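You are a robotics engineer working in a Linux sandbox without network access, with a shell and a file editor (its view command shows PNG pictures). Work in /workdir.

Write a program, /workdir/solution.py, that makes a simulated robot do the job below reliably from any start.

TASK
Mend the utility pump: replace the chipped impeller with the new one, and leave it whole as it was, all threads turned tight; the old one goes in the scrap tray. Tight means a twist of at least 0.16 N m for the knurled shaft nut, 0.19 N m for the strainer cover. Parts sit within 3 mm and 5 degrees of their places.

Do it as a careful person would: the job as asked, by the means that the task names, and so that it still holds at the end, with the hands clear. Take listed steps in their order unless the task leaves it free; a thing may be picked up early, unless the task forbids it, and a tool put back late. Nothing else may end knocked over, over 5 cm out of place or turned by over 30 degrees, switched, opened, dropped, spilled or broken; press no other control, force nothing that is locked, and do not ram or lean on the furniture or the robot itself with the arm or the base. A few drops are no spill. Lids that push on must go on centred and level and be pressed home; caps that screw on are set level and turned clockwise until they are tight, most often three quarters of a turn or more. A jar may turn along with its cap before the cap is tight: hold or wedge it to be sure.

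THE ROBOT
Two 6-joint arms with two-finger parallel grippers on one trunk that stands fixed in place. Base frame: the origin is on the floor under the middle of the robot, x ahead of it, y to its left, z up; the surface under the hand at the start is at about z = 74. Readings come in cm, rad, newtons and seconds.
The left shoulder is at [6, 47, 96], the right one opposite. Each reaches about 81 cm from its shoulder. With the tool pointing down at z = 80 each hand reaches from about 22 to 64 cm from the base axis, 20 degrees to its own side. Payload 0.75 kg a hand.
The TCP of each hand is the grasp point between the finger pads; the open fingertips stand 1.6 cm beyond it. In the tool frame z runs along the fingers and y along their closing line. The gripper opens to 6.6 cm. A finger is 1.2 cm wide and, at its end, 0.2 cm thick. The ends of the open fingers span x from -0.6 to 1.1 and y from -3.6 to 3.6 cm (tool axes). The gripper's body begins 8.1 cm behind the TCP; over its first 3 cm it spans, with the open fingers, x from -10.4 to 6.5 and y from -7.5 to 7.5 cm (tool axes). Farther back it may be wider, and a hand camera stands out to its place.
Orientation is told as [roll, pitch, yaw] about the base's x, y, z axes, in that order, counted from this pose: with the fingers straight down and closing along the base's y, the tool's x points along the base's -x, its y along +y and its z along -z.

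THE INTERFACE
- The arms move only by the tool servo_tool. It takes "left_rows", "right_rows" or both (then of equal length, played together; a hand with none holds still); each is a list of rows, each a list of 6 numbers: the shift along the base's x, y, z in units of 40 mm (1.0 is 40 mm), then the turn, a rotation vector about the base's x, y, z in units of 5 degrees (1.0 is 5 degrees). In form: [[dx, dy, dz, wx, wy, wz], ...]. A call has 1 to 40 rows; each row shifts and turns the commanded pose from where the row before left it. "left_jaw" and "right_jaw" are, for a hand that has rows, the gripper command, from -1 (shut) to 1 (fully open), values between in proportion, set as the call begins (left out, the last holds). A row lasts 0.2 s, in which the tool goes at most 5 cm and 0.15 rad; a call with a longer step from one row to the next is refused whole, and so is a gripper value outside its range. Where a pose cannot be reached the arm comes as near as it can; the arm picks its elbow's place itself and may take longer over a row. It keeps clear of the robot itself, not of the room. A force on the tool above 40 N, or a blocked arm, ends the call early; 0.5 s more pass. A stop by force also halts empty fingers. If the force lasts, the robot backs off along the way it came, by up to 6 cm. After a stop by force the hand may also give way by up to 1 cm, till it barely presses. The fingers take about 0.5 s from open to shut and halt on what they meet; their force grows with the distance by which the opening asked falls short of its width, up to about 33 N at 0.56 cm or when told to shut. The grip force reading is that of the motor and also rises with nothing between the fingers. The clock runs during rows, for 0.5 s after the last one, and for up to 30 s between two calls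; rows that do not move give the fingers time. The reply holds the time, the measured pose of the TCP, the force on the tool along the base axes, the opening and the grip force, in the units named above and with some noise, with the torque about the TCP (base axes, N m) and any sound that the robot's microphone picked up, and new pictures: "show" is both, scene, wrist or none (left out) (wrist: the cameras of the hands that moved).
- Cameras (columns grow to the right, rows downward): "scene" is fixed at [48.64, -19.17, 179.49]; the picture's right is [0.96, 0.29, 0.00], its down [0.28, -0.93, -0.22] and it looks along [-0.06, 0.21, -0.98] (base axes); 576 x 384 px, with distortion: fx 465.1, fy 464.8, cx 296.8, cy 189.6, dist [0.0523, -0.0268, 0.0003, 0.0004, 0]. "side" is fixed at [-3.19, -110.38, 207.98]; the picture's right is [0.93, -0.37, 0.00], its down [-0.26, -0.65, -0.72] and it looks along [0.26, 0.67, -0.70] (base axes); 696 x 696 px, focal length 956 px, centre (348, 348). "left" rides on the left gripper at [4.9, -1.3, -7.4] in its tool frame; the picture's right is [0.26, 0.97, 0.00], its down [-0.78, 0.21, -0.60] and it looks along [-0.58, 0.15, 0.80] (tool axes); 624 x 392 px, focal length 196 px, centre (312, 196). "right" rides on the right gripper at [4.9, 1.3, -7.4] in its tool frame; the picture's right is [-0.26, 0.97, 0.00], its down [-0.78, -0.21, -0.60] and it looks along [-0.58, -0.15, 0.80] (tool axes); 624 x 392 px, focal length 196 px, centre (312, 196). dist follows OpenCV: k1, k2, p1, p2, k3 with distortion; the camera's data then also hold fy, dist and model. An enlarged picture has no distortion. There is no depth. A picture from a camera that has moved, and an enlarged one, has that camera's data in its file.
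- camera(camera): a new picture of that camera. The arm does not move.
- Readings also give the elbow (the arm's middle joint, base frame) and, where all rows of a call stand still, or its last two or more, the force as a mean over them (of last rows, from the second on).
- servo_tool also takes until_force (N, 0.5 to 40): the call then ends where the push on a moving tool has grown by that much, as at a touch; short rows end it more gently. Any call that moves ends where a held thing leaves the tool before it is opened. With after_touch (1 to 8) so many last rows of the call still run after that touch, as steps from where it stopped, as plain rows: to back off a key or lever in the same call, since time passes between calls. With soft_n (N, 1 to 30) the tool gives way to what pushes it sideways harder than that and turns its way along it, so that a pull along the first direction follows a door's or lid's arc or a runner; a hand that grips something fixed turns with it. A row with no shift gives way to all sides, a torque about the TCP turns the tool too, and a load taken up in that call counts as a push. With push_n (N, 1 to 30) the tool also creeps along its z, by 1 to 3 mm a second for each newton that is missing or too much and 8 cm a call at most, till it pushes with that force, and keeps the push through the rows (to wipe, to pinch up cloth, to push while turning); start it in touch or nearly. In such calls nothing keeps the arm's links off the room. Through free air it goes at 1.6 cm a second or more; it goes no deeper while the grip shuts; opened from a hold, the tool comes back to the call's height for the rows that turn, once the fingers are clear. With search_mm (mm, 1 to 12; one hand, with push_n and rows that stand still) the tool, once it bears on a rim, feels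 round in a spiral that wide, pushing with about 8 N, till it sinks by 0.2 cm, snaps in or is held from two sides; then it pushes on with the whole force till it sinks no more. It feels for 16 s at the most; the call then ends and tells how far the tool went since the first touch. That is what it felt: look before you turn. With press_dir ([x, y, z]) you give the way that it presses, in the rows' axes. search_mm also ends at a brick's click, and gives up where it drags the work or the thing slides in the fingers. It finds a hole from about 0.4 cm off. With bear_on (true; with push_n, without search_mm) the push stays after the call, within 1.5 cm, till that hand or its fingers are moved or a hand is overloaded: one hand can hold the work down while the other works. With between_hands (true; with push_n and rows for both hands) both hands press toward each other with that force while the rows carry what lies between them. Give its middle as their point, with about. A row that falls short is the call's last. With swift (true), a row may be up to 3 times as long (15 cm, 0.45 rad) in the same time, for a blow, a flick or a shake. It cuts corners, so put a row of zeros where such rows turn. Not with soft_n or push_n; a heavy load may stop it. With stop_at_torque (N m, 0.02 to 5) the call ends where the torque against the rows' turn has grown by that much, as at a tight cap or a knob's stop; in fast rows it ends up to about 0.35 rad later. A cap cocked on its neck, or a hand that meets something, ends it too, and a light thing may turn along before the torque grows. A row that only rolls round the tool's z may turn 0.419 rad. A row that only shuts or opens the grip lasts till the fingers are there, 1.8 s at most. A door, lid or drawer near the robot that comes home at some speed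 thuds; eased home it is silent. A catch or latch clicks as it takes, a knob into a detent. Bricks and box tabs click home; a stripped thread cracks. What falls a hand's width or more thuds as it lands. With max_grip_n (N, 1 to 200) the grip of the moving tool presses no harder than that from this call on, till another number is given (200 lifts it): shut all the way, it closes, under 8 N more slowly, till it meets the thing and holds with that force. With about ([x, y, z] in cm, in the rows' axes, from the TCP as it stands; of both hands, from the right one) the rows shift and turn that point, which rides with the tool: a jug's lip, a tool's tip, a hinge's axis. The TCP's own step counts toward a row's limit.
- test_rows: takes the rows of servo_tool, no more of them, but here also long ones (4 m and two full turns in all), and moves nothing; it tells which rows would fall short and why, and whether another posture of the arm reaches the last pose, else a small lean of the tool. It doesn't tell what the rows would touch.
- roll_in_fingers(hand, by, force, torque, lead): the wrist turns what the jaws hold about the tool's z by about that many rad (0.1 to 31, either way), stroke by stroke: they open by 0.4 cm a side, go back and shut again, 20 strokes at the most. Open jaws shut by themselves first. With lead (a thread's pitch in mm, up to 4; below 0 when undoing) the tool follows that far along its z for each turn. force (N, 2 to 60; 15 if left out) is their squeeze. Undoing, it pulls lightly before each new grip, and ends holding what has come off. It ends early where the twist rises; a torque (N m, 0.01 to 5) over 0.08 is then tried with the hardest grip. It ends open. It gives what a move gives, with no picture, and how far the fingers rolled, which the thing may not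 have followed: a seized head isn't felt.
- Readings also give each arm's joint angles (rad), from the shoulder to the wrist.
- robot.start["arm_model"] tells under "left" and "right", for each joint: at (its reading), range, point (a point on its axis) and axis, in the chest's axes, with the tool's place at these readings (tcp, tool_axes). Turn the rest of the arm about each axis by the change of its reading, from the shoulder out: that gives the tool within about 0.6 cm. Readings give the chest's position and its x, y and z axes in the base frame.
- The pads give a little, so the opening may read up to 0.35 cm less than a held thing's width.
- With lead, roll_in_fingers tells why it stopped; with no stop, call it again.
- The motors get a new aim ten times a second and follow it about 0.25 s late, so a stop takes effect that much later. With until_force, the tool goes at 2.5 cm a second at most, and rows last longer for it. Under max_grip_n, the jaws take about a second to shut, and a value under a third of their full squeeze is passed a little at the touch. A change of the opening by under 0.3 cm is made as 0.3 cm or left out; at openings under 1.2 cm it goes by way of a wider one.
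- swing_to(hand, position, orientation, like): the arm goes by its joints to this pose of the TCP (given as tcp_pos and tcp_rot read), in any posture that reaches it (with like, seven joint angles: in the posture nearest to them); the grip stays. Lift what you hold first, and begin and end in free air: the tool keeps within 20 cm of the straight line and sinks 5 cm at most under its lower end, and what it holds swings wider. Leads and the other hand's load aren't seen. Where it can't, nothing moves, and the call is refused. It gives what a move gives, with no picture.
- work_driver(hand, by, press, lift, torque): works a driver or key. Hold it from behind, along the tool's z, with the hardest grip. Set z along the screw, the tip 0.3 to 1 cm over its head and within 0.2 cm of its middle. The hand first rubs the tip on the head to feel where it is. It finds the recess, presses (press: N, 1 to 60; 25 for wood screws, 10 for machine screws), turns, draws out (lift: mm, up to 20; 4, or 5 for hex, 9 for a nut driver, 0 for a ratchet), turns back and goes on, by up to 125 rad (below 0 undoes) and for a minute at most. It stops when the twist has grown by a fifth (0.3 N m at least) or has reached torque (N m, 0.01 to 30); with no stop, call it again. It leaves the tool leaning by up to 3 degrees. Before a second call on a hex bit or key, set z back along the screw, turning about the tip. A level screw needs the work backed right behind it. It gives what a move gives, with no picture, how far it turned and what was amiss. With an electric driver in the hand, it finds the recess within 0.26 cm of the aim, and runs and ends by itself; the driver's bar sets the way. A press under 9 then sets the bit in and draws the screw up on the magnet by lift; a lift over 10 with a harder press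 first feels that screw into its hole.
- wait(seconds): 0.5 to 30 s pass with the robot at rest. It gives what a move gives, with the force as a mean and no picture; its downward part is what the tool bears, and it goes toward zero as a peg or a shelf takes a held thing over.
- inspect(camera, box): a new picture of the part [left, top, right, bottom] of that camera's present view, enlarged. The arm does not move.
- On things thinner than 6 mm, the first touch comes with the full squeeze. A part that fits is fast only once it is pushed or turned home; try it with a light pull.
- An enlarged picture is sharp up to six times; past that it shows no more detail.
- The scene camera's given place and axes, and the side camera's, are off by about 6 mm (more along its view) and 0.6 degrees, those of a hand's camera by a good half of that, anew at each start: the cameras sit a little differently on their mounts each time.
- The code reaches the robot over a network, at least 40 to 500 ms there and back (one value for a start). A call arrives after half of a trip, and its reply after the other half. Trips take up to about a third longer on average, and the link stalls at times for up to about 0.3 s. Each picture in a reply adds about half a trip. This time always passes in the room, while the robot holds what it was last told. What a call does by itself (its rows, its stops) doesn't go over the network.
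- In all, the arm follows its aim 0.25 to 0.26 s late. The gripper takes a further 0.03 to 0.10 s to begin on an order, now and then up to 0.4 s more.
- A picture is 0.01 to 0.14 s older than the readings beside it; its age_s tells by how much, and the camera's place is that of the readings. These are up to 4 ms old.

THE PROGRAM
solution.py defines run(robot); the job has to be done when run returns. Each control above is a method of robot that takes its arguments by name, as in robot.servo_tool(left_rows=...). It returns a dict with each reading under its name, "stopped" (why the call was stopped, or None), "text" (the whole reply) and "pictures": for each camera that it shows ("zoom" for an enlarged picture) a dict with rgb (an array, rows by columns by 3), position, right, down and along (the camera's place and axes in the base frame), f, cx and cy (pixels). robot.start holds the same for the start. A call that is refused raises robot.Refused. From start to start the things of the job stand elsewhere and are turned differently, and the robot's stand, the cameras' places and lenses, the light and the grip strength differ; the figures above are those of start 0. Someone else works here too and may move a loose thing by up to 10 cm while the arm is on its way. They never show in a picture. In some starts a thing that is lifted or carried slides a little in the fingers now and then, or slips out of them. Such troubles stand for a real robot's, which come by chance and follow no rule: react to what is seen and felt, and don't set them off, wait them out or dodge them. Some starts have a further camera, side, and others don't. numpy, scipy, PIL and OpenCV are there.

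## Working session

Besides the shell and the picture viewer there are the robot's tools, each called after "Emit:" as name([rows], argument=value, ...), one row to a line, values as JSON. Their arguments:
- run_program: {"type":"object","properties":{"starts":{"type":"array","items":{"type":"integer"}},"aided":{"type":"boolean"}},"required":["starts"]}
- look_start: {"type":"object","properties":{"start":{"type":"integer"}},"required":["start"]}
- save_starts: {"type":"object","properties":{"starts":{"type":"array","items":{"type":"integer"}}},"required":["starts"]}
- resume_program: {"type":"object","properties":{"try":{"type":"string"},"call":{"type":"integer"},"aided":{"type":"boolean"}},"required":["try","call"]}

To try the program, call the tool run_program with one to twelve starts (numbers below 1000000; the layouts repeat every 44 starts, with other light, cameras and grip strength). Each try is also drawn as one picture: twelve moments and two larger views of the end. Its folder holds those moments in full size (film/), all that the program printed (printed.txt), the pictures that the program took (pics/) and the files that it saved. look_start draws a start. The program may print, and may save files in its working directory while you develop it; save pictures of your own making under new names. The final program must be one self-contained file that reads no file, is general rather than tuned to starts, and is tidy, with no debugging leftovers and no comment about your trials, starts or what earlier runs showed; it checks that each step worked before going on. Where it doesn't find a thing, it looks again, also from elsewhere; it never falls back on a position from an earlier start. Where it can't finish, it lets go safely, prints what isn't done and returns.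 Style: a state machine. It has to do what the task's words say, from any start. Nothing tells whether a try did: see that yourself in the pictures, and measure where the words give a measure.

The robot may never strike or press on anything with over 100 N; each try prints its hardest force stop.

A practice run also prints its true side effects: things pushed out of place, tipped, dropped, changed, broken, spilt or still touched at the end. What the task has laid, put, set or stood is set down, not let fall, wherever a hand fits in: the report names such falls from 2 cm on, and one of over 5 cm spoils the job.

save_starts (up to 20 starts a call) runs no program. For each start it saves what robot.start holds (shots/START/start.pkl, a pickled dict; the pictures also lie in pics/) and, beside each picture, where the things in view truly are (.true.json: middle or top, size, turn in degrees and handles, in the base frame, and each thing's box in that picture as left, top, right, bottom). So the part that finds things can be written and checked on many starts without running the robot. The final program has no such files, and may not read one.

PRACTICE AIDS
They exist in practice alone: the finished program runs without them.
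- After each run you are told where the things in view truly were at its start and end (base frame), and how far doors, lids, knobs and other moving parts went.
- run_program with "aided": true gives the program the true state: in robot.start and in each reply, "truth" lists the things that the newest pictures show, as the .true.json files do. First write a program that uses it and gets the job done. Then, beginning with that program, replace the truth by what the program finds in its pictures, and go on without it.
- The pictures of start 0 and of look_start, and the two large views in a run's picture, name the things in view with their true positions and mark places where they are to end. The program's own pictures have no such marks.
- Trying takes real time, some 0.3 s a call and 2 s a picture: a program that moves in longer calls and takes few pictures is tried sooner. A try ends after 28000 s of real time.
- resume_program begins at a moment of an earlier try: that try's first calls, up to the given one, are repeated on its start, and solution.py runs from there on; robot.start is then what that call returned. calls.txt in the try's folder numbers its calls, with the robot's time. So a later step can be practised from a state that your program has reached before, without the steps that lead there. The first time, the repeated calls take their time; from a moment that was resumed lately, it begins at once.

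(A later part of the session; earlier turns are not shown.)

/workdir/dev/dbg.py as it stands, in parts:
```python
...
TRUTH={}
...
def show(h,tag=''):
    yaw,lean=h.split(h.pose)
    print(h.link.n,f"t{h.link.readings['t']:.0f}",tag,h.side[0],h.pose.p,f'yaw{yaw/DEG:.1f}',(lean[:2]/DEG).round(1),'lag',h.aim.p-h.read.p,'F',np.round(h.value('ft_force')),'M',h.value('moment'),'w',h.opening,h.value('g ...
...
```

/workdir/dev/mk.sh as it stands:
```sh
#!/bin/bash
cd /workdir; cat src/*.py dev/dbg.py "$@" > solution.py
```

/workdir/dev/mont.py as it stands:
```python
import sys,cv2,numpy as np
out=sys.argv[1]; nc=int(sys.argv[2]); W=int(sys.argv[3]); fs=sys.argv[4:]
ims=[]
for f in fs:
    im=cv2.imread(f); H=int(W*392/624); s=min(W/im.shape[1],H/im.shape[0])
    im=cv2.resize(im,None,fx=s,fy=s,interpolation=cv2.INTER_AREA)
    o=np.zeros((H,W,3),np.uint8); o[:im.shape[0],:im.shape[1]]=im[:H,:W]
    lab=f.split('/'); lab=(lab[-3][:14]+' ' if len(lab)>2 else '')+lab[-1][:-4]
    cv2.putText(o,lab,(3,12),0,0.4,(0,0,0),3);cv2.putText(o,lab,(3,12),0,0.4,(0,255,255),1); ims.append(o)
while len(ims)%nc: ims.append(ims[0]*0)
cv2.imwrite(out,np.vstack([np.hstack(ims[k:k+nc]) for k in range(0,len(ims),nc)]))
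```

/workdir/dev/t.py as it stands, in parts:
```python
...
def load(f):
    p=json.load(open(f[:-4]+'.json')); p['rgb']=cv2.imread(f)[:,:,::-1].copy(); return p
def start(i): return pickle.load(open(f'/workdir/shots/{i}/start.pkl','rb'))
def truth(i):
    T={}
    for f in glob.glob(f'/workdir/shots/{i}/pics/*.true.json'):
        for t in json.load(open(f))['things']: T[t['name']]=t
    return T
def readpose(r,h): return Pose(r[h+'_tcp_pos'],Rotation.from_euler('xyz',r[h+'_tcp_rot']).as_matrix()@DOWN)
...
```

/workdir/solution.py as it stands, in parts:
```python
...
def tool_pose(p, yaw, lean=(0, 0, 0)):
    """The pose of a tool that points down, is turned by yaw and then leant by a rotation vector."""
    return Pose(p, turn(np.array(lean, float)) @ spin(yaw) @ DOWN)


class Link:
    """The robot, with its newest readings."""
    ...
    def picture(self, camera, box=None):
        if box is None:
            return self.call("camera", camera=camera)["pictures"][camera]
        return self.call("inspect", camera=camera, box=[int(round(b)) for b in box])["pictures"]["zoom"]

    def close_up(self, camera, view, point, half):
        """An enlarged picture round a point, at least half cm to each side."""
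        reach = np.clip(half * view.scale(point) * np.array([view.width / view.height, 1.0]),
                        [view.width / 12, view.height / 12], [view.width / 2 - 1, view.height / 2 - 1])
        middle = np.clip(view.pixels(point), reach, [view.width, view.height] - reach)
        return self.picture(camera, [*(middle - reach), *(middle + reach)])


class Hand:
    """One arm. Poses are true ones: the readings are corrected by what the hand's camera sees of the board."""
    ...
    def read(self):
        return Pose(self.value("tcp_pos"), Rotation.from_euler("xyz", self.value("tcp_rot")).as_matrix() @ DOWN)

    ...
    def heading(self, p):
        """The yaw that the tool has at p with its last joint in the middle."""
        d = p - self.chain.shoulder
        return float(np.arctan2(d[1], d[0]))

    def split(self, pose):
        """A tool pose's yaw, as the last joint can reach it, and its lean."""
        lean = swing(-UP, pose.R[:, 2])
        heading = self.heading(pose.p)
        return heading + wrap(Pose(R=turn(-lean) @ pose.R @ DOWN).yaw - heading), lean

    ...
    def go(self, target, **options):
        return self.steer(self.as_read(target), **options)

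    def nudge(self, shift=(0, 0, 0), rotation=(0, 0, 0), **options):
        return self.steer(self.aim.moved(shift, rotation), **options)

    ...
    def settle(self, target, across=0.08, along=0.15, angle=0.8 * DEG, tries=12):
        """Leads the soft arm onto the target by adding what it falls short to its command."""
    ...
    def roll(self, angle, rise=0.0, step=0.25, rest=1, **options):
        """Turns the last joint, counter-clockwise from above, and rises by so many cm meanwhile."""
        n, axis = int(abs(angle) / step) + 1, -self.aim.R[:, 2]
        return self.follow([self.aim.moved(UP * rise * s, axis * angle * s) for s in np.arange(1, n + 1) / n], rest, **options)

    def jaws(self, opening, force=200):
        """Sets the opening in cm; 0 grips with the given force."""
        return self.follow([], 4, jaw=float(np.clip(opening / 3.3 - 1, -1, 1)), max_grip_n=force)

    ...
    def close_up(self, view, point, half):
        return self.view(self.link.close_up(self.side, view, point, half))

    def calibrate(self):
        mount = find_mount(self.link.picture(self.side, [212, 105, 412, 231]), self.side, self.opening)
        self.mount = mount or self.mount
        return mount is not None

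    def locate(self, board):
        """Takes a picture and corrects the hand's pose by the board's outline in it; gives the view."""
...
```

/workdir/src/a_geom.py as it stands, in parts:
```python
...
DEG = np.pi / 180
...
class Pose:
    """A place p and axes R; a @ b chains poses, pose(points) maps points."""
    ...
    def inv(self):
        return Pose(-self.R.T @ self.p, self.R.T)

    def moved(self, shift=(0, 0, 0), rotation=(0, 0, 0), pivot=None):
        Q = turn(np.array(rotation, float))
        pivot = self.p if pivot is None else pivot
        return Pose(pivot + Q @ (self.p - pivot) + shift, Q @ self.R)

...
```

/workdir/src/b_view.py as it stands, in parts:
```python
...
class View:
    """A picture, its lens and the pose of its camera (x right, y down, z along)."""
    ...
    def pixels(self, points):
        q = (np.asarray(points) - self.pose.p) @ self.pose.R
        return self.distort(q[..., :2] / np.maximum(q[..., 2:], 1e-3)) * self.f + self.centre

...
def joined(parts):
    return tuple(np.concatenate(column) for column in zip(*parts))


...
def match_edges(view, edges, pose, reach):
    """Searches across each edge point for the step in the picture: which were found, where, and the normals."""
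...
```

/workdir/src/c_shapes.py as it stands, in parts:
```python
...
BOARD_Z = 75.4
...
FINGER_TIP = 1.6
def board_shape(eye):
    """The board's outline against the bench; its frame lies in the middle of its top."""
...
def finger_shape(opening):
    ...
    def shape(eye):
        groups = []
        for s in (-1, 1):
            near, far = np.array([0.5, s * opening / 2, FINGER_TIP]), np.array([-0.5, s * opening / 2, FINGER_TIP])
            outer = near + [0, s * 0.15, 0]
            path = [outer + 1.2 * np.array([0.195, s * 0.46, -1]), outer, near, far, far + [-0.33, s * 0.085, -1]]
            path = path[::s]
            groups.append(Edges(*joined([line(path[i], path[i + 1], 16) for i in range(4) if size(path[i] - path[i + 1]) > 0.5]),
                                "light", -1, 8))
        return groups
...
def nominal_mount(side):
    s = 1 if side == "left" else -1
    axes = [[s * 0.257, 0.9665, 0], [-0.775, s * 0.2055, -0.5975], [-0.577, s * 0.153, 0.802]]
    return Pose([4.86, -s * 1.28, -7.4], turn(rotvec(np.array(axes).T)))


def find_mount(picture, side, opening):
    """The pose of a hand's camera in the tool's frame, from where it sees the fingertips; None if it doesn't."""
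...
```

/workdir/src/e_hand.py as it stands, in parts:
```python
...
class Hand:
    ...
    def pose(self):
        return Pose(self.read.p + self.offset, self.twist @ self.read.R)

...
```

Emit:
run_program(starts=[0,5,4], aided=true)

```text
start 0: the program ran to its end; ended at 131 s after 113 calls; force stops 0; side effects: none; picture: runs/009_start0/film.png
truly, at the start (base frame, cm): new impeller middle [31.0, -2.5, 76.9], turned -90.0 degrees; strainer cover middle [38.5, 10.0, 90.3], turned -90.0 degrees; scrap tray inside top [63.9, -21.5, 74.4], turned -91.0 degrees; utility pump middle [40.0, 10.0, 83.0], turned -90.0 degrees; pump repair board middle [36.5, 10.0, 75.5], turned -90.0 degrees; leaflet middle [65.4, 8.5, 87.3], turned -80.0 degrees
truly, at the end (base frame, cm): new impeller middle [31.0, -2.5, 76.9], turned -90.0 degrees; strainer cover middle [38.5, 10.0, 90.3], turned -90.0 degrees; scrap tray inside top [63.9, -21.5, 74.4], turned -91.0 degrees; utility pump middle [40.0, 10.0, 83.0], turned -90.0 degrees; pump repair board middle [36.5, 10.0, 75.5], turned -90.0 degrees; leaflet middle [65.4, 8.5, 87.3], turned -80.0 degrees; scrap tray middle [63.9, -21.5, 75.3], turned -91.0 degrees
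mount True [ 4.77 -1.28 -7.56]
8 t11  l [36.52 26.11 98.31] yaw-0.3 [-0.2  0.8] lag [ 0.26 -0.31  0.55] F [ 2. -2. -4.] M [0.07, 0.05, 0.04] w 6.59 0.0 
-2.67 [0.08 0.49 0.01] [-1.32  2.97  2.51] [0.3 0.7 1.  0.5] [0.16 0.14 0.11] [37.24 25.67 99.08]
-1.8 [0.22 0.71 0.  ] [-1.2   3.21  2.45] [0.6 0.5 1.  0.2] [0.53 0.11 0.11] [37.1  25.52 99.08]
-0.91 [0.14 0.83 0.06] [-0.97  3.63  2.39] [0.6 0.3 0.5 0.4] [0.49 0.09 0.07] [37.22 25.28 99.07]
-0.0 [-0.32  0.7   0.02] [-0.96  3.22  2.43] [0.6 0.8 0.7 0.4] [0.24 0.12 0.08] [37.31 25.31 98.68]
0.9 [-0.52  0.31 -0.  ] [-0.77  3.07  2.57] [0.5 1.  0.2 0. ] [0.49 0.4  0.08] [37.41 25.53 98.74]
1.82 [-0.36  0.2   0.01] [-0.96  3.14  2.53] [0.4 1.  0.4 0. ] [0.31 0.33 0.07] [37.24 25.63 98.77]
2.72 [-0.1   0.16  0.04] [-1.03  2.98  2.41] [0.2 1.  0.7 0. ] [0.39 0.33 0.08] [37.19 25.74 99.07]
[0, 16, 20] [-0.4  0.4 -0. ] [-0.57  3.27  2.9 ] [0.4 1.  0.1 0. ] [0.35 0.27 0.09] [-0.26  0.3  -0.02]
[0, 16, 10] [-0.4   0.55  0.1 ] [-0.43  2.99  3.33] [0.3 0.7 0.  0. ] [0.42 0.34 0.4 ] [0.03 0.14 0.01]
[0, 16, 5] [-0.41  0.59  0.13] [-0.33  2.7   3.58] [0.3 0.6 0.  0. ] [0.44 0.36 0.32] [ 0.05 -0.01 -0.02]
[-5, 20, 5] [-0.28  0.58  0.09] [-0.09  2.73  3.9 ] [0.4 0.8 0.1 0. ] [0.08 0.11 0.12] [ 0.15 -0.04 -0.17]
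[-5, 20, 22] [-0.44  0.27 -0.12] [-0.55  3.05  2.74] [0.3 1.  0.4 0. ] [0.26 0.28 0.19] [-0.18 -0.35 -0.08]
[2, 0, 22] [-0.3   0.82  0.19] [-0.26  3.47  2.09] [0.6 1.  0.2 0.5] [0.11 0.17 0.02] [0.1  0.54 0.42]
[2, 0, 20.5] [-0.25  0.83  0.19] [-0.17  3.4   2.25] [0.5 1.  0.2 0.5] [0.1  0.18 0.02] [-0.    0.   -0.01]
[2, 0, 22] [-0.26  0.85  0.18] [-0.18  3.41  2.05] [0.6 1.  0.2 0.5] [0.11 0.18 0.02] [ 0.01  0.05 -0.14]
[-5.5, -12.5, 22] [0.1  0.81 0.21] [0.91 3.34 1.5 ] [0.4 1.  0.9 0.7] [0.09 0.14 0.09] [0.38 0.01 0.12]
[-5.5, -12.5, 12] [0.07 0.78 0.31] [0.72 3.58 2.33] [0.4 0.5 0.5 0.5] [0.07 0.13 0.1 ] [-0.01 -0.02  0.05]
[-5.5, -12.5, 6] [0.06 0.76 0.33] [0.79 3.36 2.71] [0.4 0.1 0.3 0.5] [0.04 0.14 0.09] [-0.08 -0.01 -0.05]

start 5: the program ran to its end; ended at 155 s after 140 calls; force stops 0; side effects: none; picture: runs/009_start5/film.png
truly, at the start (base frame, cm): new impeller middle [36.0, 7.5, 76.9], turned -90.0 degrees; strainer cover middle [43.5, 20.0, 90.3], turned -90.0 degrees; scrap tray inside top [54.1, -21.5, 74.4], turned -56.0 degrees; utility pump middle [45.0, 20.0, 83.0], turned -90.0 degrees; scrap tray middle [54.1, -21.5, 75.3], turned -56.0 degrees; pump repair board middle [41.5, 20.0, 75.5], turned -90.0 degrees
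truly, at the end (base frame, cm): new impeller middle [36.0, 7.5, 76.9], turned -90.0 degrees; strainer cover middle [43.5, 20.0, 90.3], turned -90.0 degrees; scrap tray inside top [54.1, -21.5, 74.4], turned -56.0 degrees; utility pump middle [45.0, 20.0, 83.0], turned -90.0 degrees; pump repair board middle [41.5, 20.0, 75.5], turned -90.0 degrees; scrap tray middle [54.1, -21.5, 75.3], turned -56.0 degrees; leaflet middle [69.7, 23.8, 87.3], turned -90.0 degrees
mount True [ 4.83 -1.3  -7.64]
11 t14  l [41.48 35.85 98.38] yaw-0.4 [ 0.1 -0.2] lag [-0.04 -0.19  0.38] F [ 9. -2.  2.] M [0.0, 0.14, -0.17] w 6.6 0.0 
-2.67 [ 0.15 -0.36 -0.07] [-2.78 -1.67 -3.42] [0.6 0.8 0.6 0.6] [0.12 0.1  0.08] [40.96 36.75 98.81]
-1.8 [ 0.41 -0.12 -0.17] [-2.73 -0.76 -3.36] [0.6 0.4 1.  0.3] [0.53 0.13 0.07] [40.98 36.44 98.83]
-0.91 [ 0.41 -0.08  0.  ] [-2.69 -0.08 -3.27] [0.6 0.5 0.4 0.2] [0.64 0.12 0.11] [41.13 36.41 98.7 ]
-0.0 [-0.39 -0.11 -0.13] [-3.   -1.31 -3.4 ] [0.5 0.9 0.4 0.5] [0.19 0.16 0.14] [41.22 36.56 98.52]
0.91 [-0.41 -0.54 -0.08] [-2.84 -1.29 -3.45] [0.5 1.  0.2 0. ] [0.39 0.33 0.08] [41.29 36.7  98.51]
1.82 [-0.21 -0.64 -0.09] [-3.07 -1.46 -3.4 ] [0.3 0.9 0.4 0. ] [0.34 0.35 0.07] [41.09 36.73 98.52]
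2.72 [ 0.02 -0.62 -0.13] [-2.75 -1.65 -3.51] [0.2 1.  0.8 0. ] [0.49 0.38 0.08] [40.91 36.7  98.81]
[0, 16, 20] [-0.42 -0.56 -0.08] [-2.33 -1.21 -3.09] [0.4 1.  0.1 0. ] [0.33 0.24 0.08] [-0.34  0.11  0.05]
[0, 16, 10] [-0.43 -0.32  0.07] [-2.46 -1.23 -2.58] [0.3 0.7 0.  0. ] [0.42 0.34 0.4 ] [-0.04  0.25  0.11]
[0, 16, 5] [-0.51 -0.21  0.07] [-2.28 -1.52 -2.23] [0.3 0.6 0.  0. ] [0.45 0.36 0.32] [-0.15  0.07 -0.05]
[-5, 20, 5] [-0.37 -0.17  0.04] [-1.95 -1.55 -2.11] [0.3 0.8 0.1 0. ] [0.09 0.11 0.12] [ 0.28  0.18 -0.02]
[-5, 20, 22] [-0.28 -0.55 -0.06] [-2.39 -1.25 -3.04] [0.3 1.  0.4 0. ] [0.26 0.26 0.19] [ 0.05 -0.31 -0.2 ]
[2, 0, 22] [-0.61 -0.44  0.05] [-3.24 -0.37 -3.57] [0.6 1.  0.2 0.5] [0.11 0.18 0.02] [-0.25  0.11  0.14]
[2, 0, 20.5] [-0.62 -0.41  0.04] [-3.23 -0.35 -3.53] [0.5 1.  0.2 0.5] [0.1  0.18 0.02] [ 0.02  0.05 -0.1 ]
[2, 0, 22] [-0.63 -0.38 -0.  ] [-3.29 -0.37 -3.63] [0.6 1.  0.2 0.5] [0.11 0.18 0.02] [-0.07  0.05 -0.05]
[-5.5, -12.5, 22] [-0.69 -0.71 -0.15] [-3.1   0.58 -3.86] [0.4 0.9 1.  0.7] [0.1  0.14 0.1 ] [-0.   -0.32 -0.02]
[-5.5, -12.5, 12] [-0.65 -0.56  0.01] [-3.04  0.71 -3.26] [0.4 0.5 0.7 0.5] [0.07 0.12 0.09] [0.07 0.17 0.06]
[-5.5, -12.5, 6] [-0.63 -0.53  0.05] [-2.99  0.58 -2.95] [0.4 0.1 0.3 0.5] [0.03 0.12 0.07] [-0.05  0.26 -0.22]

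start 4: the program ran to its end; ended at 183 s after 163 calls; force stops 0; side effects: none; picture: runs/009_start4/film.png
truly, at the start (base frame, cm): new impeller middle [36.0, 2.5, 76.9], turned -90.0 degrees; strainer cover middle [43.5, 15.0, 90.3], turned -90.0 degrees; scrap tray inside top [64.8, -22.2, 74.4], turned -80.0 degrees; utility pump middle [45.0, 15.0, 83.0], turned -90.0 degrees; pump repair board middle [41.5, 15.0, 75.5], turned -90.0 degrees; leaflet middle [66.9, 8.9, 87.3], turned -83.0 degrees; scrap tray middle [64.8, -22.2, 75.3], turned -80.0 degrees
truly, at the end (base frame, cm): new impeller middle [36.0, 2.5, 76.9], turned -90.0 degrees; strainer cover middle [43.5, 15.0, 90.3], turned -90.0 degrees; scrap tray inside top [64.8, -22.2, 74.4], turned -80.0 degrees; utility pump middle [45.0, 15.0, 83.0], turned -90.0 degrees; pump repair board middle [41.5, 15.0, 75.5], turned -90.0 degrees; leaflet middle [66.9, 8.9, 87.3], turned -83.0 degrees; scrap tray middle [64.8, -22.2, 75.3], turned -80.0 degrees
mount True [ 5.08 -1.45 -7.42]
19 t22  l [41.42 31.07 98.28] yaw0.4 [0.2 0. ] lag [-0.12 -0.27  0.49] F [ 5. -1. -1.] M [-0.01, -0.15, -0.08] w 6.6 0.0 
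-2.69 [ 0.28 -0.33 -0.12] [ 0.81 -4.08 -3.74] [0.5 0.8 0.9 0.5] [0.13 0.1  0.08] [40.92 31.81 98.91]
-1.81 [ 0.45 -0.1  -0.17] [ 0.99 -3.32 -3.79] [0.6 0.5 1.  0.3] [0.5  0.12 0.07] [40.86 31.51 98.92]
-0.92 [ 0.29 -0.   -0.07] [ 0.82 -2.93 -3.78] [0.6 0.5 0.4 0.3] [0.55 0.12 0.09] [41.03 31.42 98.68]
-0.01 [-0.25 -0.09 -0.13] [ 0.38 -3.54 -3.69] [0.5 0.8 0.6 0.6] [0.16 0.12 0.1 ] [41.08 31.58 98.53]
0.9 [-0.39 -0.46 -0.11] [ 0.37 -4.01 -3.92] [0.5 1.  0.2 0. ] [0.42 0.36 0.08] [41.11 31.75 98.51]
1.81 [-0.09 -0.59 -0.07] [ 0.25 -4.05 -3.87] [0.3 1.  0.4 0. ] [0.33 0.35 0.07] [40.94 31.84 98.64]
2.71 [ 0.09 -0.62 -0.06] [ 0.65 -4.33 -3.94] [0.2 1.  0.8 0. ] [0.44 0.35 0.08] [40.82 31.79 98.85]
[0, 16, 20] [-0.29 -0.46 -0.1 ] [ 0.69 -3.61 -3.9 ] [0.4 1.  0.1 0. ] [0.33 0.25 0.08] [-0.31  0.19 -0.02]
[0, 16, 10] [-0.25 -0.47 -0.08] [ 0.56 -3.22 -4.44] [0.3 0.7 0.  0. ] [0.43 0.35 0.39] [ 0.03 -0.03 -0.12]
[0, 16, 5] [-0.24 -0.5  -0.09] [ 0.54 -3.11 -4.59] [0.3 0.6 0.  0. ] [0.45 0.36 0.32] [0.12 0.03 0.08]
[-5, 20, 5] [-0.27 -0.41  0.  ] [ 0.21 -3.14 -4.8 ] [0.3 0.8 0.2 0. ] [0.06 0.11 0.12] [-0.09  0.11  0.08]
[-5, 20, 22] [-0.2  -0.32 -0.2 ] [ 0.71 -3.48 -3.93] [0.3 1.  0.3 0. ] [0.28 0.25 0.2 ] [ 0.08  0.21 -0.31]
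[2, 0, 22] [-0.47 -0.66  0.02] [-0.8  -3.54 -3.35] [0.7 1.  0.3 0.5] [0.11 0.18 0.02] [-0.25 -0.27  0.21]
[2, 0, 20.5] [-0.49 -0.66  0.01] [-0.81 -3.53 -3.56] [0.6 1.  0.2 0.5] [0.1  0.17 0.02] [ 0.1  -0.12  0.21]
[2, 0, 22] [-0.47 -0.62 -0.02] [-0.82 -3.52 -3.48] [0.7 1.  0.2 0.5] [0.11 0.17 0.02] [-0.02  0.04  0.19]
[-5.5, -12.5, 22] [-0.56 -1.21 -0.11] [-1.56 -3.13 -3.19] [0.4 1.  0.9 0.8] [0.08 0.13 0.1 ] [-0.05 -0.56 -0.13]
[-5.5, -12.5, 12] [-0.6  -1.12 -0.03] [-1.64 -3.04 -3.8 ] [0.4 0.6 0.6 0.6] [0.05 0.11 0.08] [-0.01  0.04  0.35]
[-5.5, -12.5, 6] [-0.67 -1.15  0.  ] [-1.8  -2.97 -4.09] [0.4 0.2 0.3 0.5] [0.03 0.12 0.08] [-0.12 -0.04  0.05]
```

```bash
cd /workdir/dev; cat > a9.py <<'E'
from t import *
from scipy.optimize import least_squares
M=[]
for i in range(20):
    s=start(i)
    for h in('left','right'):
        m=find_mount(s['pictures'][h],h,6.6)
        if m: M.append((m.p-nominal_mount(h).p)*[1,1 if h=='left' else -1,1])
print(len(M),np.mean(M,0),np.std(M,0))
for st in(0,5,4):
    d=f'../runs/009_start{st}/'; L=pickle.load(open(d+'log.pkl','rb')); fs=sorted(glob.glob(d+'pics/*.png'))[4:]
    E=[e for e in L if e['pics']]; b=Pose([*truth(st)['pump repair board']['centre'][:2],BOARD_Z])
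    D=[]
    for e,f in list(zip(E,fs))[3:10]:
        v=View(load(f),Pose(*e['vpose'])); mount=Pose(*e['mount']); obs=[]
        for g in board_shape(b.inv()(v.pose.p)):
            ok,at,n=match_edges(v,g,b,2); obs.append((b(g.points[ok]),at[ok],n[ok]))
        D.append((v,readpose(e['r'],'left'),joined(obs)))
    def res(x):
        o=[]
        for k,(v,rd,(P,at,n)) in enumerate(D):
            z=x[12+6*k:18+6*k]
            v.pose=rd.moved(x[:3]+z[:3],x[3:6]+z[3:])@mount.moved(x[6:9],x[9:12],np.zeros(3)); o.append(((v.pixels(P)-at)*n).sum(1))
        return np.r_[np.concatenate(o),x[8]*10,x[11]*100,(x[12:].reshape(-1,6)/([0.05]*3+[0.002]*3)).ravel()*0.3]
    o=least_squares(res,np.zeros(12+42),loss='soft_l1',f_scale=0.3); x=o.x
    print(st,'offset',x[:3],x[3:6]/DEG,'mount',x[6:9],x[9:12]/DEG,np.median(abs(o.fun))); print(x[12:].reshape(-1,6)[:,:3].T.round(2))
L=pickle.load(open('../runs/009_start4/log.pkl','rb'))
for e in L[62:92]:
    if e['name']=='servo_tool':
        r=np.sum(e['k']['left_rows'],0); print(e['n'],(r[:3]*4).round(2),(r[3:]*5).round(1),e['r']['left_tcp_pos'],(np.array(e['r']['left_tcp_rot'])/DEG).round(1))
E
python3 a9.py
```

```text
38 [-0.39  -0.006  0.092] [0.294 0.151 0.34 ]
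0 offset [-0.174  0.519  0.029] [-1.103  3.074  2.469] mount [0.326 0.032 0.   ] [-0.118  0.01  -0.001] 0.0904660651115109
[[-0.02  0.02  0.01  0.02 -0.02 -0.01  0.01]
 [ 0.03 -0.01  0.01 -0.   -0.03  0.01  0.  ]
 [ 0.    0.01  0.03 -0.01 -0.02 -0.02  0.01]]
5 offset [-0.118 -0.322 -0.096] [-2.901 -1.412 -3.411] mount [ 0.324  0.064 -0.   ] [0.107 0.113 0.   ] 0.09795105679871192
[[-0.03  0.02  0.02  0.   -0.01 -0.    0.01]
 [ 0.    0.01 -0.01  0.01 -0.02 -0.01  0.02]
 [ 0.01 -0.05  0.02 -0.01  0.02  0.01 -0.02]]
4 offset [ 0.005 -0.294 -0.101] [ 0.573 -3.853 -3.806] mount [ 0.318  0.049 -0.   ] [ 0.275  0.218 -0.   ] 0.08580411596100529
[[-0.03  0.01  0.02  0.   -0.    0.01 -0.01]
 [ 0.01  0.    0.01  0.   -0.02 -0.   -0.  ]
 [-0.01 -0.05 -0.   -0.02  0.    0.04  0.04]]
63 [ 0.09 -0.14  0.02] [-0.1 -0.2 -0. ] [41.68, 31.63, 80.49] [-0.3  3.5  4.6]
64 [ 0.07 -0.16 -0.01] [-0.1 -0.2 -0.1] [41.82, 31.56, 80.55] [-0.4  3.3  4.6]
65 [-0.07 -0.09 -0.07] [-0.  -0.1 -0.1] [41.86, 31.53, 80.57] [-0.6  3.1  4.6]
67 [-5.69  4.26 -0.5 ] [ 0.3  1.  -0.1] [36.33, 35.31, 80.41] [-0.5  3.4  4.6]
68 [0.41 0.19 0.08] [ 0.1 -0.2 -0. ] [36.42, 35.67, 80.4] [-0.5  3.6  4.7]
69 [ 0.32 -0.17  0.09] [ 0.1 -0.3 -0.1] [36.86, 35.64, 80.65] [-0.4  3.1  4.6]
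70 [-0.12 -0.14 -0.16] [-0.  0. -0.] [36.95, 35.63, 80.66] [-0.5  2.8  4.7]
71 [-0.21 -0.13 -0.17] [ 0.1  0.2 -0.1] [37.0, 35.35, 80.65] [-0.6  2.4  4.6]
72 [-0.26  0.15 -0.16] [ 0.1  0.5 -0. ] [36.83, 35.41, 80.54] [-0.5  2.6  4.6]
73 [-0.09  0.09 -0.05] [ 0.1  0.4 -0. ] [36.64, 35.35, 80.44] [-0.6  3.2  4.1]
74 [0.1  0.15 0.05] [ 0.1 -0.1  0.4] [36.58, 35.49, 80.42] [-0.2  3.3  4.2]
75 [0.16 0.01 0.07] [-0.2 -0.1  0.3] [36.48, 35.52, 80.42] [-0.2  3.5  4.3]
76 [ 0.26 -0.02  0.07] [-0.2 -0.3  0.2] [36.68, 35.52, 80.48] [-0.4  3.3  4.7]
78 [-0.53 -0.19 17.12] [ 0.2 -0.2 -0.4] [36.35, 35.67, 96.92] [-0.1  4.2  4.8]
79 [ 0.42 -0.26  0.48] [ 0.  -0.7 -0. ] [36.76, 35.31, 97.59] [-0.4  3.4  4.9]
80 [ 0.01  0.1  -0.19] [ 0.2 -0.2 -0.1] [36.92, 35.32, 97.59] [-0.1  2.7  4.8]
81 [-0.15  0.09 -0.19] [ 0.   0.3 -0. ] [36.97, 35.29, 97.59] [-0.2  2.6  4.8]
82 [-0.2   0.12 -0.19] [ 0.1  0.4 -0. ] [36.84, 35.35, 97.47] [0.  2.8 4.8]
83 [-0.07  0.06 -0.07] [-0.1  0.2 -0. ] [36.65, 35.41, 97.27] [0.1 3.2 4.8]
84 [0.12 0.   0.13] [-0.1 -0.  -0. ] [36.64, 35.41, 97.27] [0.1 3.2 4.8]
85 [0.13 0.   0.13] [-0.1 -0.  -0. ] [36.55, 35.45, 97.32] [0.3 3.6 4.8]
86 [ 0.22 -0.04  0.08] [-0.3 -0.3 -0. ] [36.58, 35.39, 97.35] [0.1 3.5 4.7]
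87 [0.19 0.02 0.05] [-0.1 -0.2  0.1] [36.87, 35.4, 97.59] [-0.3  3.1  4.7]
88 [-0.1   0.01 -0.19] [0.1 0.  0.1] [36.99, 35.35, 97.61] [-0.5  2.7  4.7]
89 [-0.22  0.06 -0.21] [0.3 0.3 0.1] [37.02, 35.35, 97.5] [-0.6  2.6  4.6]
90 [-0.25  0.06 -0.1 ] [0.3 0.4 0.2] [36.78, 35.53, 97.29] [0.  3.  5.2]
92 [  6.77 -20.31   0.49] [-1.   0.2 -1.1] [43.33, 15.59, 97.21] [-0.2  3.5  4. ]
```

```bash
cd /workdir; python3 - <<'E'
s=open('src/c_shapes.py').read()
s=s.replace("near, far = np.array([0.5, s * opening / 2, FINGER_TIP]), np.array([-0.5, s * opening / 2, FINGER_TIP])","near, far = (np.array([x, 0.04 + s * opening / 2, FINGER_TIP]) for x in (0.82, -0.18))")
open('src/c_shapes.py','w').write(s)
E
cat > dev/e7.py <<'E'
@dev
def run(robot):
    link=Link(robot); L,R=Hand(link,'left'),Hand(link,'right')
    board=Pose([*TRUTH['pump repair board']['centre'][:2],BOARD_Z])
    R.go(tool_pose([25,-35,105],0))
    h=L
    c=board([0,16,20]); h.go(tool_pose(c+[0,0,8],0)); h.go(tool_pose(c,0))
    print('mount',h.calibrate(),h.mount.p)
    ax=board([2,0,0]); at=lambda z,yaw: tool_pose([ax[0],ax[1],z],yaw)
    h.go(tool_pose(c+[0,0,3],0)); h.go(at(98,0)); h.locate(board); y0=h.heading(ax)-2.75
    h.go(at(97,y0)); h.locate(board); h.settle(at(96,y0),0.15,0.3); h.nudge([0,0,-2.7],step=0.5)
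    z=93.3
    for k in range(3):
        h.locate(board); h.settle(at(z,y0),0.1,0.15,1*DEG); show(h,'set')
        h.jaws(0); show(h,'grip')
        for i in range(4):
            h.roll(1.37,0.4*1.37/6.28); show(h)
        h.nudge([0,0,1.2],step=0.3); show(h,'pull'); up=h.pose.p[2]-z
        v=h.locate(board); h.link.picture('side',[270,260,380,370])
        if up>0.75: break
        h.nudge([0,0,-1.2],step=0.3); h.jaws(6.6); z+=0.35; h.roll(-5.48)
    h.nudge([0,0,5],step=0.5); show(h); h.locate(board)
    T=tool_pose(board([-2,16,23.5]),h.split(h.pose)[0]); h.go(T); h.go(tool_pose(T.p,0)); h.locate(board)
    h.go(tool_pose(board([-2,16,8]),0)); v=h.locate(board); show(h); h.close_up(v,h.pose([0,0,2]),5)
    h.nudge([0,0,-3.5],step=0.25,until_force=4); show(h,'down'); h.jaws(6.6); show(h); h.nudge([0,0,16]); h.locate(board)
    h.go(at(97,0)); v=h.locate(board); h.close_up(v,np.r_[ax[:2],89],4)
    h.go(at(92.5,0)); v=h.locate(board); h.close_up(v,np.r_[ax[:2],89],3)
    h.go(tool_pose([ax[0]-6,ax[1],95],0)); v=h.locate(board); h.close_up(v,np.r_[ax[:2],89],4)
    h.go(tool_pose(board([-2,16,24]),0))
    link.picture('side',[280,290,396,406]); link.picture('scene',[245,110,341,174])
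E
dev/mk.sh dev/e7.py
```

```text
(no output)
```

Emit:
run_program(starts=[0], aided=true)

```text
start 0: the program ran to its end; ended at 124 s after 86 calls; force stops 0; side effects: none; picture: runs/010_start0/film.png
truly, at the start (base frame, cm): new impeller middle [31.0, -2.5, 76.9], turned -90.0 degrees; strainer cover middle [38.5, 10.0, 90.3], turned -90.0 degrees; scrap tray inside top [63.9, -21.5, 74.4], turned -91.0 degrees; utility pump middle [40.0, 10.0, 83.0], turned -90.0 degrees; pump repair board middle [36.5, 10.0, 75.5], turned -90.0 degrees; leaflet middle [65.4, 8.5, 87.3], turned -80.0 degrees
truly, at the end (base frame, cm): new impeller middle [31.0, -2.5, 76.9], turned -90.0 degrees; knurled shaft nut middle [38.4, 9.9, 90.1], turned -90.0 degrees; strainer cover middle [34.6, 26.2, 78.5], turned -166.0 degrees; chipped impeller middle [38.4, 9.9, 88.9], turned -90.0 degrees; scrap tray inside top [63.9, -21.5, 74.4], turned -91.0 degrees; utility pump middle [39.9, 9.9, 83.0], turned -90.0 degrees; pump repair board middle [36.5, 10.0, 75.5], turned -90.0 degrees; leaflet middle [65.4, 8.5, 87.3], turned -80.0 degrees
0. -11.] M [-0.21, -0.59, -0.09] w 4.14 32.9 
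41 t62 set l [38.55 10.05 93.53] yaw-206.1 [-0.1  0. ] lag [-0.03 -0.25  0.47] F [ 6. -7.  1.] M [-0.01, 0.07, 0.0] w 6.55 0.1 
42 t64 grip l [38.45  9.96 93.53] yaw-206.2 [-0.3 -0. ] lag [ 0.07 -0.16  0.47] F [ 6. -8. -0.] M [0.17, 0.02, 0.09] w 4.14 33.5 
43 t66  l [38.49  9.96 93.59] yaw-128.4 [-1.3  1.1] lag [ 0.03 -0.16  0.5 ] F [ 3. -2.  0.] M [-0.2, -0.4, -0.15] w 4.14 33.0 
44 t68  l [38.49 10.   93.67] yaw-49.9 [-2.4 -0.1] lag [ 0.03 -0.2   0.51] F [ 6. -8.  1.] M [0.45, -0.7, -0.18] w 4.14 32.9 
45 t70  l [38.47  9.97 93.76] yaw28.7 [-1.7 -1.2] lag [ 0.05 -0.17  0.5 ] F [ 5. -8.  3.] M [0.8, 0.33, -0.09] w 4.14 33.4 
46 t72  l [38.46  9.94 93.88] yaw107.7 [-0.9 -1.4] lag [ 0.06 -0.14  0.47] F [-5.  6. -5.] M [-0.24, -0.41, -0.16] w 4.11 32.4 
47 t74 pull l [38.39 10.2  93.98] yaw107.9 [ 0.3 -0.5] lag [ 0.13 -0.4   1.57] F [ -8.  10. -15.] M [-0.32, -0.39, -0.01] w 4.11 31.7 
54 t84 set l [38.52 10.07 94.07] yaw-205.9 [-0.2  0.1] lag [-0.07 -0.52  0.1 ] F [-7. 10. -2.] M [-0.13, 0.02, 0.08] w 6.59 0.1 
55 t86 grip l [38.52  9.96 94.09] yaw-206.1 [-0.3 -0.3] lag [-0.07 -0.41  0.08] F [-6.  8.  1.] M [-0.48, -0.04, 0.02] w 4.07 33.1 
56 t88  l [38.55 10.11 94.17] yaw-128.5 [-0.9  0.7] lag [-0.1  -0.56  0.09] F [ 2. -2.  5.] M [0.01, -0.49, -0.18] w 4.07 32.5 
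57 t90  l [38.51 10.13 94.23] yaw-50.2 [-2.2 -0. ] lag [-0.06 -0.58  0.11] F [ 4. -4.  9.] M [0.48, 0.24, -0.12] w 4.07 33.3 
58 t92  l [38.36 10.08 94.28] yaw28.5 [-1.5 -1.4] lag [ 0.09 -0.53  0.15] F [ 4. -5.  9.] M [0.66, 0.35, -0.13] w 4.07 32.8 
59 t94  l [38.39  9.96 94.3 ] yaw107.1 [-0.5 -1.3] lag [ 0.06 -0.41  0.22] F [-8. 10. -1.] M [-0.08, 0.01, -0.12] w 4.07 32.9 
60 t96 pull l [38.4   9.97 95.12] yaw107.3 [-0.  -1.1] lag [ 0.05 -0.42  0.6 ] F [-6.  7. -3.] M [-0.11, -0.11, -0.06] w 4.07 32.7 
63 t99  l [38.37  9.93 99.45] yaw107.4 [ 0.5 -0.4] lag [ 0.02 -0.33  1.21] F [-2.  2. -5.] M [-0.06, -0.11, 0.07] w 4.07 32.4 
69 t108  l [34.43 26.05 83.95] yaw0.7 [-0.  -0.9] lag [-0.  -0.  -0.5] F [ 0. -0.  3.] M [0.07, 0.12, -0.06] w 4.07 32.9 
71 t112 down l [34.31 26.14 81.78] yaw0.9 [-0.1 -1. ] lag [0. 0. 0.] F [ 2. -3. -1.] M [-0.01, -0.12, 0.03] w 4.07 33.0 stopped in row 11 (left hand): the force on the tool changed by as much as was asked; the commanded pose now lies on the row's line, as far along as the tool got
72 t113  l [34.2  26.25 81.78] yaw0.8 [ 0.1 -0.8] lag [ 0.11 -0.11  0.  ] F [ 3. -2. -1.] M [-0.06, -0.05, -0.03] w 6.59 0.0
```

```bash
cd /workdir; python3 dev/mont.py m.png 3 624 $(ls runs/010_start0/pics/*.png | grep -v 000_ | tail -12); python3 - <<'E'
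import pickle
L=pickle.load(open('runs/010_start0/log.pkl','rb'))
T={}
for e in L:
    for t in e['r'].get('truth',[]):
        if t['name'] in('knurled shaft nut','chipped impeller','strainer cover') and T.get(t['name'])!=t: print(e['n'],t); T[t['name']]=t
E
```

```text
1 {'name': 'strainer cover', 'centre': [38.5, 10.0, 90.3], 'size': [8.4, 8.4, 6.2], 'yaw': -90.0, 'tilt': 0, 'foot_top_z': [87.2, 93.4]}
21 {'name': 'strainer cover', 'centre': [38.5, 9.9, 90.4], 'size': [8.4, 8.4, 6.2], 'yaw': -12.0, 'tilt': 0, 'foot_top_z': [87.3, 93.5]}
22 {'name': 'strainer cover', 'centre': [38.5, 9.9, 90.5], 'size': [8.4, 8.4, 6.2], 'yaw': 66.0, 'tilt': 0, 'foot_top_z': [87.4, 93.5]}
23 {'name': 'strainer cover', 'centre': [38.5, 9.9, 90.5], 'size': [8.4, 8.4, 6.2], 'yaw': 145.0, 'tilt': 0, 'foot_top_z': [87.5, 93.6]}
24 {'name': 'strainer cover', 'centre': [38.5, 9.9, 90.6], 'size': [8.4, 8.4, 6.2], 'yaw': -137.0, 'tilt': 0, 'foot_top_z': [87.5, 93.7]}
25 {'name': 'strainer cover', 'centre': [38.5, 9.9, 90.6], 'size': [8.4, 8.4, 6.2], 'yaw': -137.0, 'tilt': 0, 'foot_top_z': [87.6, 93.7]}
30 {'name': 'strainer cover', 'centre': [38.5, 9.9, 90.5], 'size': [8.4, 8.4, 6.2], 'yaw': 121.0, 'tilt': 0, 'foot_top_z': [87.4, 93.6]}
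33 {'name': 'strainer cover', 'centre': [38.5, 9.9, 90.5], 'size': [8.4, 8.4, 6.2], 'yaw': 119.0, 'tilt': 0, 'foot_top_z': [87.4, 93.6]}
34 {'name': 'strainer cover', 'centre': [38.5, 9.9, 90.5], 'size': [8.4, 8.4, 6.2], 'yaw': 117.0, 'tilt': 0, 'foot_top_z': [87.4, 93.6]}
42 {'name': 'strainer cover', 'centre': [38.5, 9.9, 90.5], 'size': [8.4, 8.4, 6.2], 'yaw': 116.0, 'tilt': 0, 'foot_top_z': [87.4, 93.6]}
43 {'name': 'strainer cover', 'centre': [38.5, 9.9, 90.6], 'size': [8.4, 8.4, 6.2], 'yaw': -166.0, 'tilt': 0, 'foot_top_z': [87.5, 93.7]}
44 {'name': 'strainer cover', 'centre': [38.5, 9.9, 90.7], 'size': [8.4, 8.4, 6.2], 'yaw': -88.0, 'tilt': 0, 'foot_top_z': [87.6, 93.8]}
45 {'name': 'strainer cover', 'centre': [38.5, 9.9, 90.8], 'size': [8.4, 8.4, 6.2], 'yaw': -10.0, 'tilt': 0, 'foot_top_z': [87.7, 93.9]}
46 {'name': 'strainer cover', 'centre': [38.5, 9.9, 90.9], 'size': [8.4, 8.4, 6.2], 'yaw': 69.0, 'tilt': 0, 'foot_top_z': [87.8, 93.9]}
47 {'name': 'strainer cover', 'centre': [38.4, 10.2, 90.9], 'size': [8.4, 8.4, 6.2], 'yaw': 68.0, 'tilt': 1, 'foot_top_z': [87.8, 94.1]}
50 {'name': 'strainer cover', 'centre': [38.4, 10.0, 90.9], 'size': [8.4, 8.4, 6.2], 'yaw': 68.0, 'tilt': 0, 'foot_top_z': [87.8, 93.9]}
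52 {'name': 'strainer cover', 'centre': [38.4, 10.0, 90.8], 'size': [8.4, 8.4, 6.2], 'yaw': -14.0, 'tilt': 0, 'foot_top_z': [87.7, 93.8]}
56 {'name': 'strainer cover', 'centre': [38.4, 9.9, 90.9], 'size': [8.4, 8.4, 6.2], 'yaw': 63.0, 'tilt': 0, 'foot_top_z': [87.8, 93.9]}
57 {'name': 'strainer cover', 'centre': [38.5, 9.9, 90.9], 'size': [8.4, 8.4, 6.2], 'yaw': 142.0, 'tilt': 1, 'foot_top_z': [87.7, 94.1]}
58 {'name': 'strainer cover', 'centre': [38.5, 10.0, 90.9], 'size': [8.4, 8.4, 6.2], 'yaw': -139.0, 'tilt': 2, 'foot_top_z': [87.7, 94.2]}
59 {'name': 'strainer cover', 'centre': [38.4, 10.0, 91.0], 'size': [8.4, 8.4, 6.2], 'yaw': -61.0, 'tilt': 1, 'foot_top_z': [87.8, 94.2]}
60 {'name': 'strainer cover', 'centre': [38.4, 10.0, 91.8], 'size': [8.4, 8.4, 6.2], 'yaw': -60.0, 'tilt': 1, 'foot_top_z': [88.6, 94.9]}
62 {'name': 'strainer cover', 'centre': [38.4, 10.0, 91.8], 'size': [8.4, 8.4, 6.2], 'yaw': -60.0, 'tilt': 1, 'foot_top_z': [88.6, 95.0]}
63 {'name': 'strainer cover', 'centre': [38.4, 10.0, 96.2], 'size': [8.4, 8.4, 6.2], 'yaw': -61.0, 'tilt': 0, 'foot_top_z': [93.1, 99.3]}
65 {'name': 'strainer cover', 'centre': [34.1, 25.7, 95.3], 'size': [8.4, 8.4, 6.2], 'yaw': -60.0, 'tilt': 1, 'foot_top_z': [92.1, 98.4]}
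66 {'name': 'strainer cover', 'centre': [34.2, 25.7, 95.2], 'size': [8.4, 8.4, 6.2], 'yaw': -167.0, 'tilt': 1, 'foot_top_z': [92.0, 98.4]}
67 {'name': 'knurled shaft nut', 'centre': [38.4, 9.9, 90.1], 'size': [2.3, 2.2, 1.2], 'yaw': -90.0, 'tilt': 0, 'foot_top_z': [89.5, 90.7]}
67 {'name': 'chipped impeller', 'centre': [38.4, 9.9, 88.9], 'size': [5.4, 5.6, 1.4], 'yaw': -90.0, 'tilt': 0, 'foot_top_z': [88.2, 89.5]}
68 {'name': 'strainer cover', 'centre': [34.7, 26.0, 80.7], 'size': [8.4, 8.4, 6.2], 'yaw': -167.0, 'tilt': 0, 'foot_top_z': [77.5, 83.8]}
71 {'name': 'strainer cover', 'centre': [34.6, 26.2, 78.5], 'size': [8.4, 8.4, 6.2], 'yaw': -166.0, 'tilt': 0, 'foot_top_z': [75.4, 81.6]}
72 {'name': 'strainer cover', 'centre': [34.6, 26.2, 78.5], 'size': [8.4, 8.4, 6.2], 'yaw': -166.0, 'tilt': 0, 'foot_top_z': [75.4, 81.5]}
```

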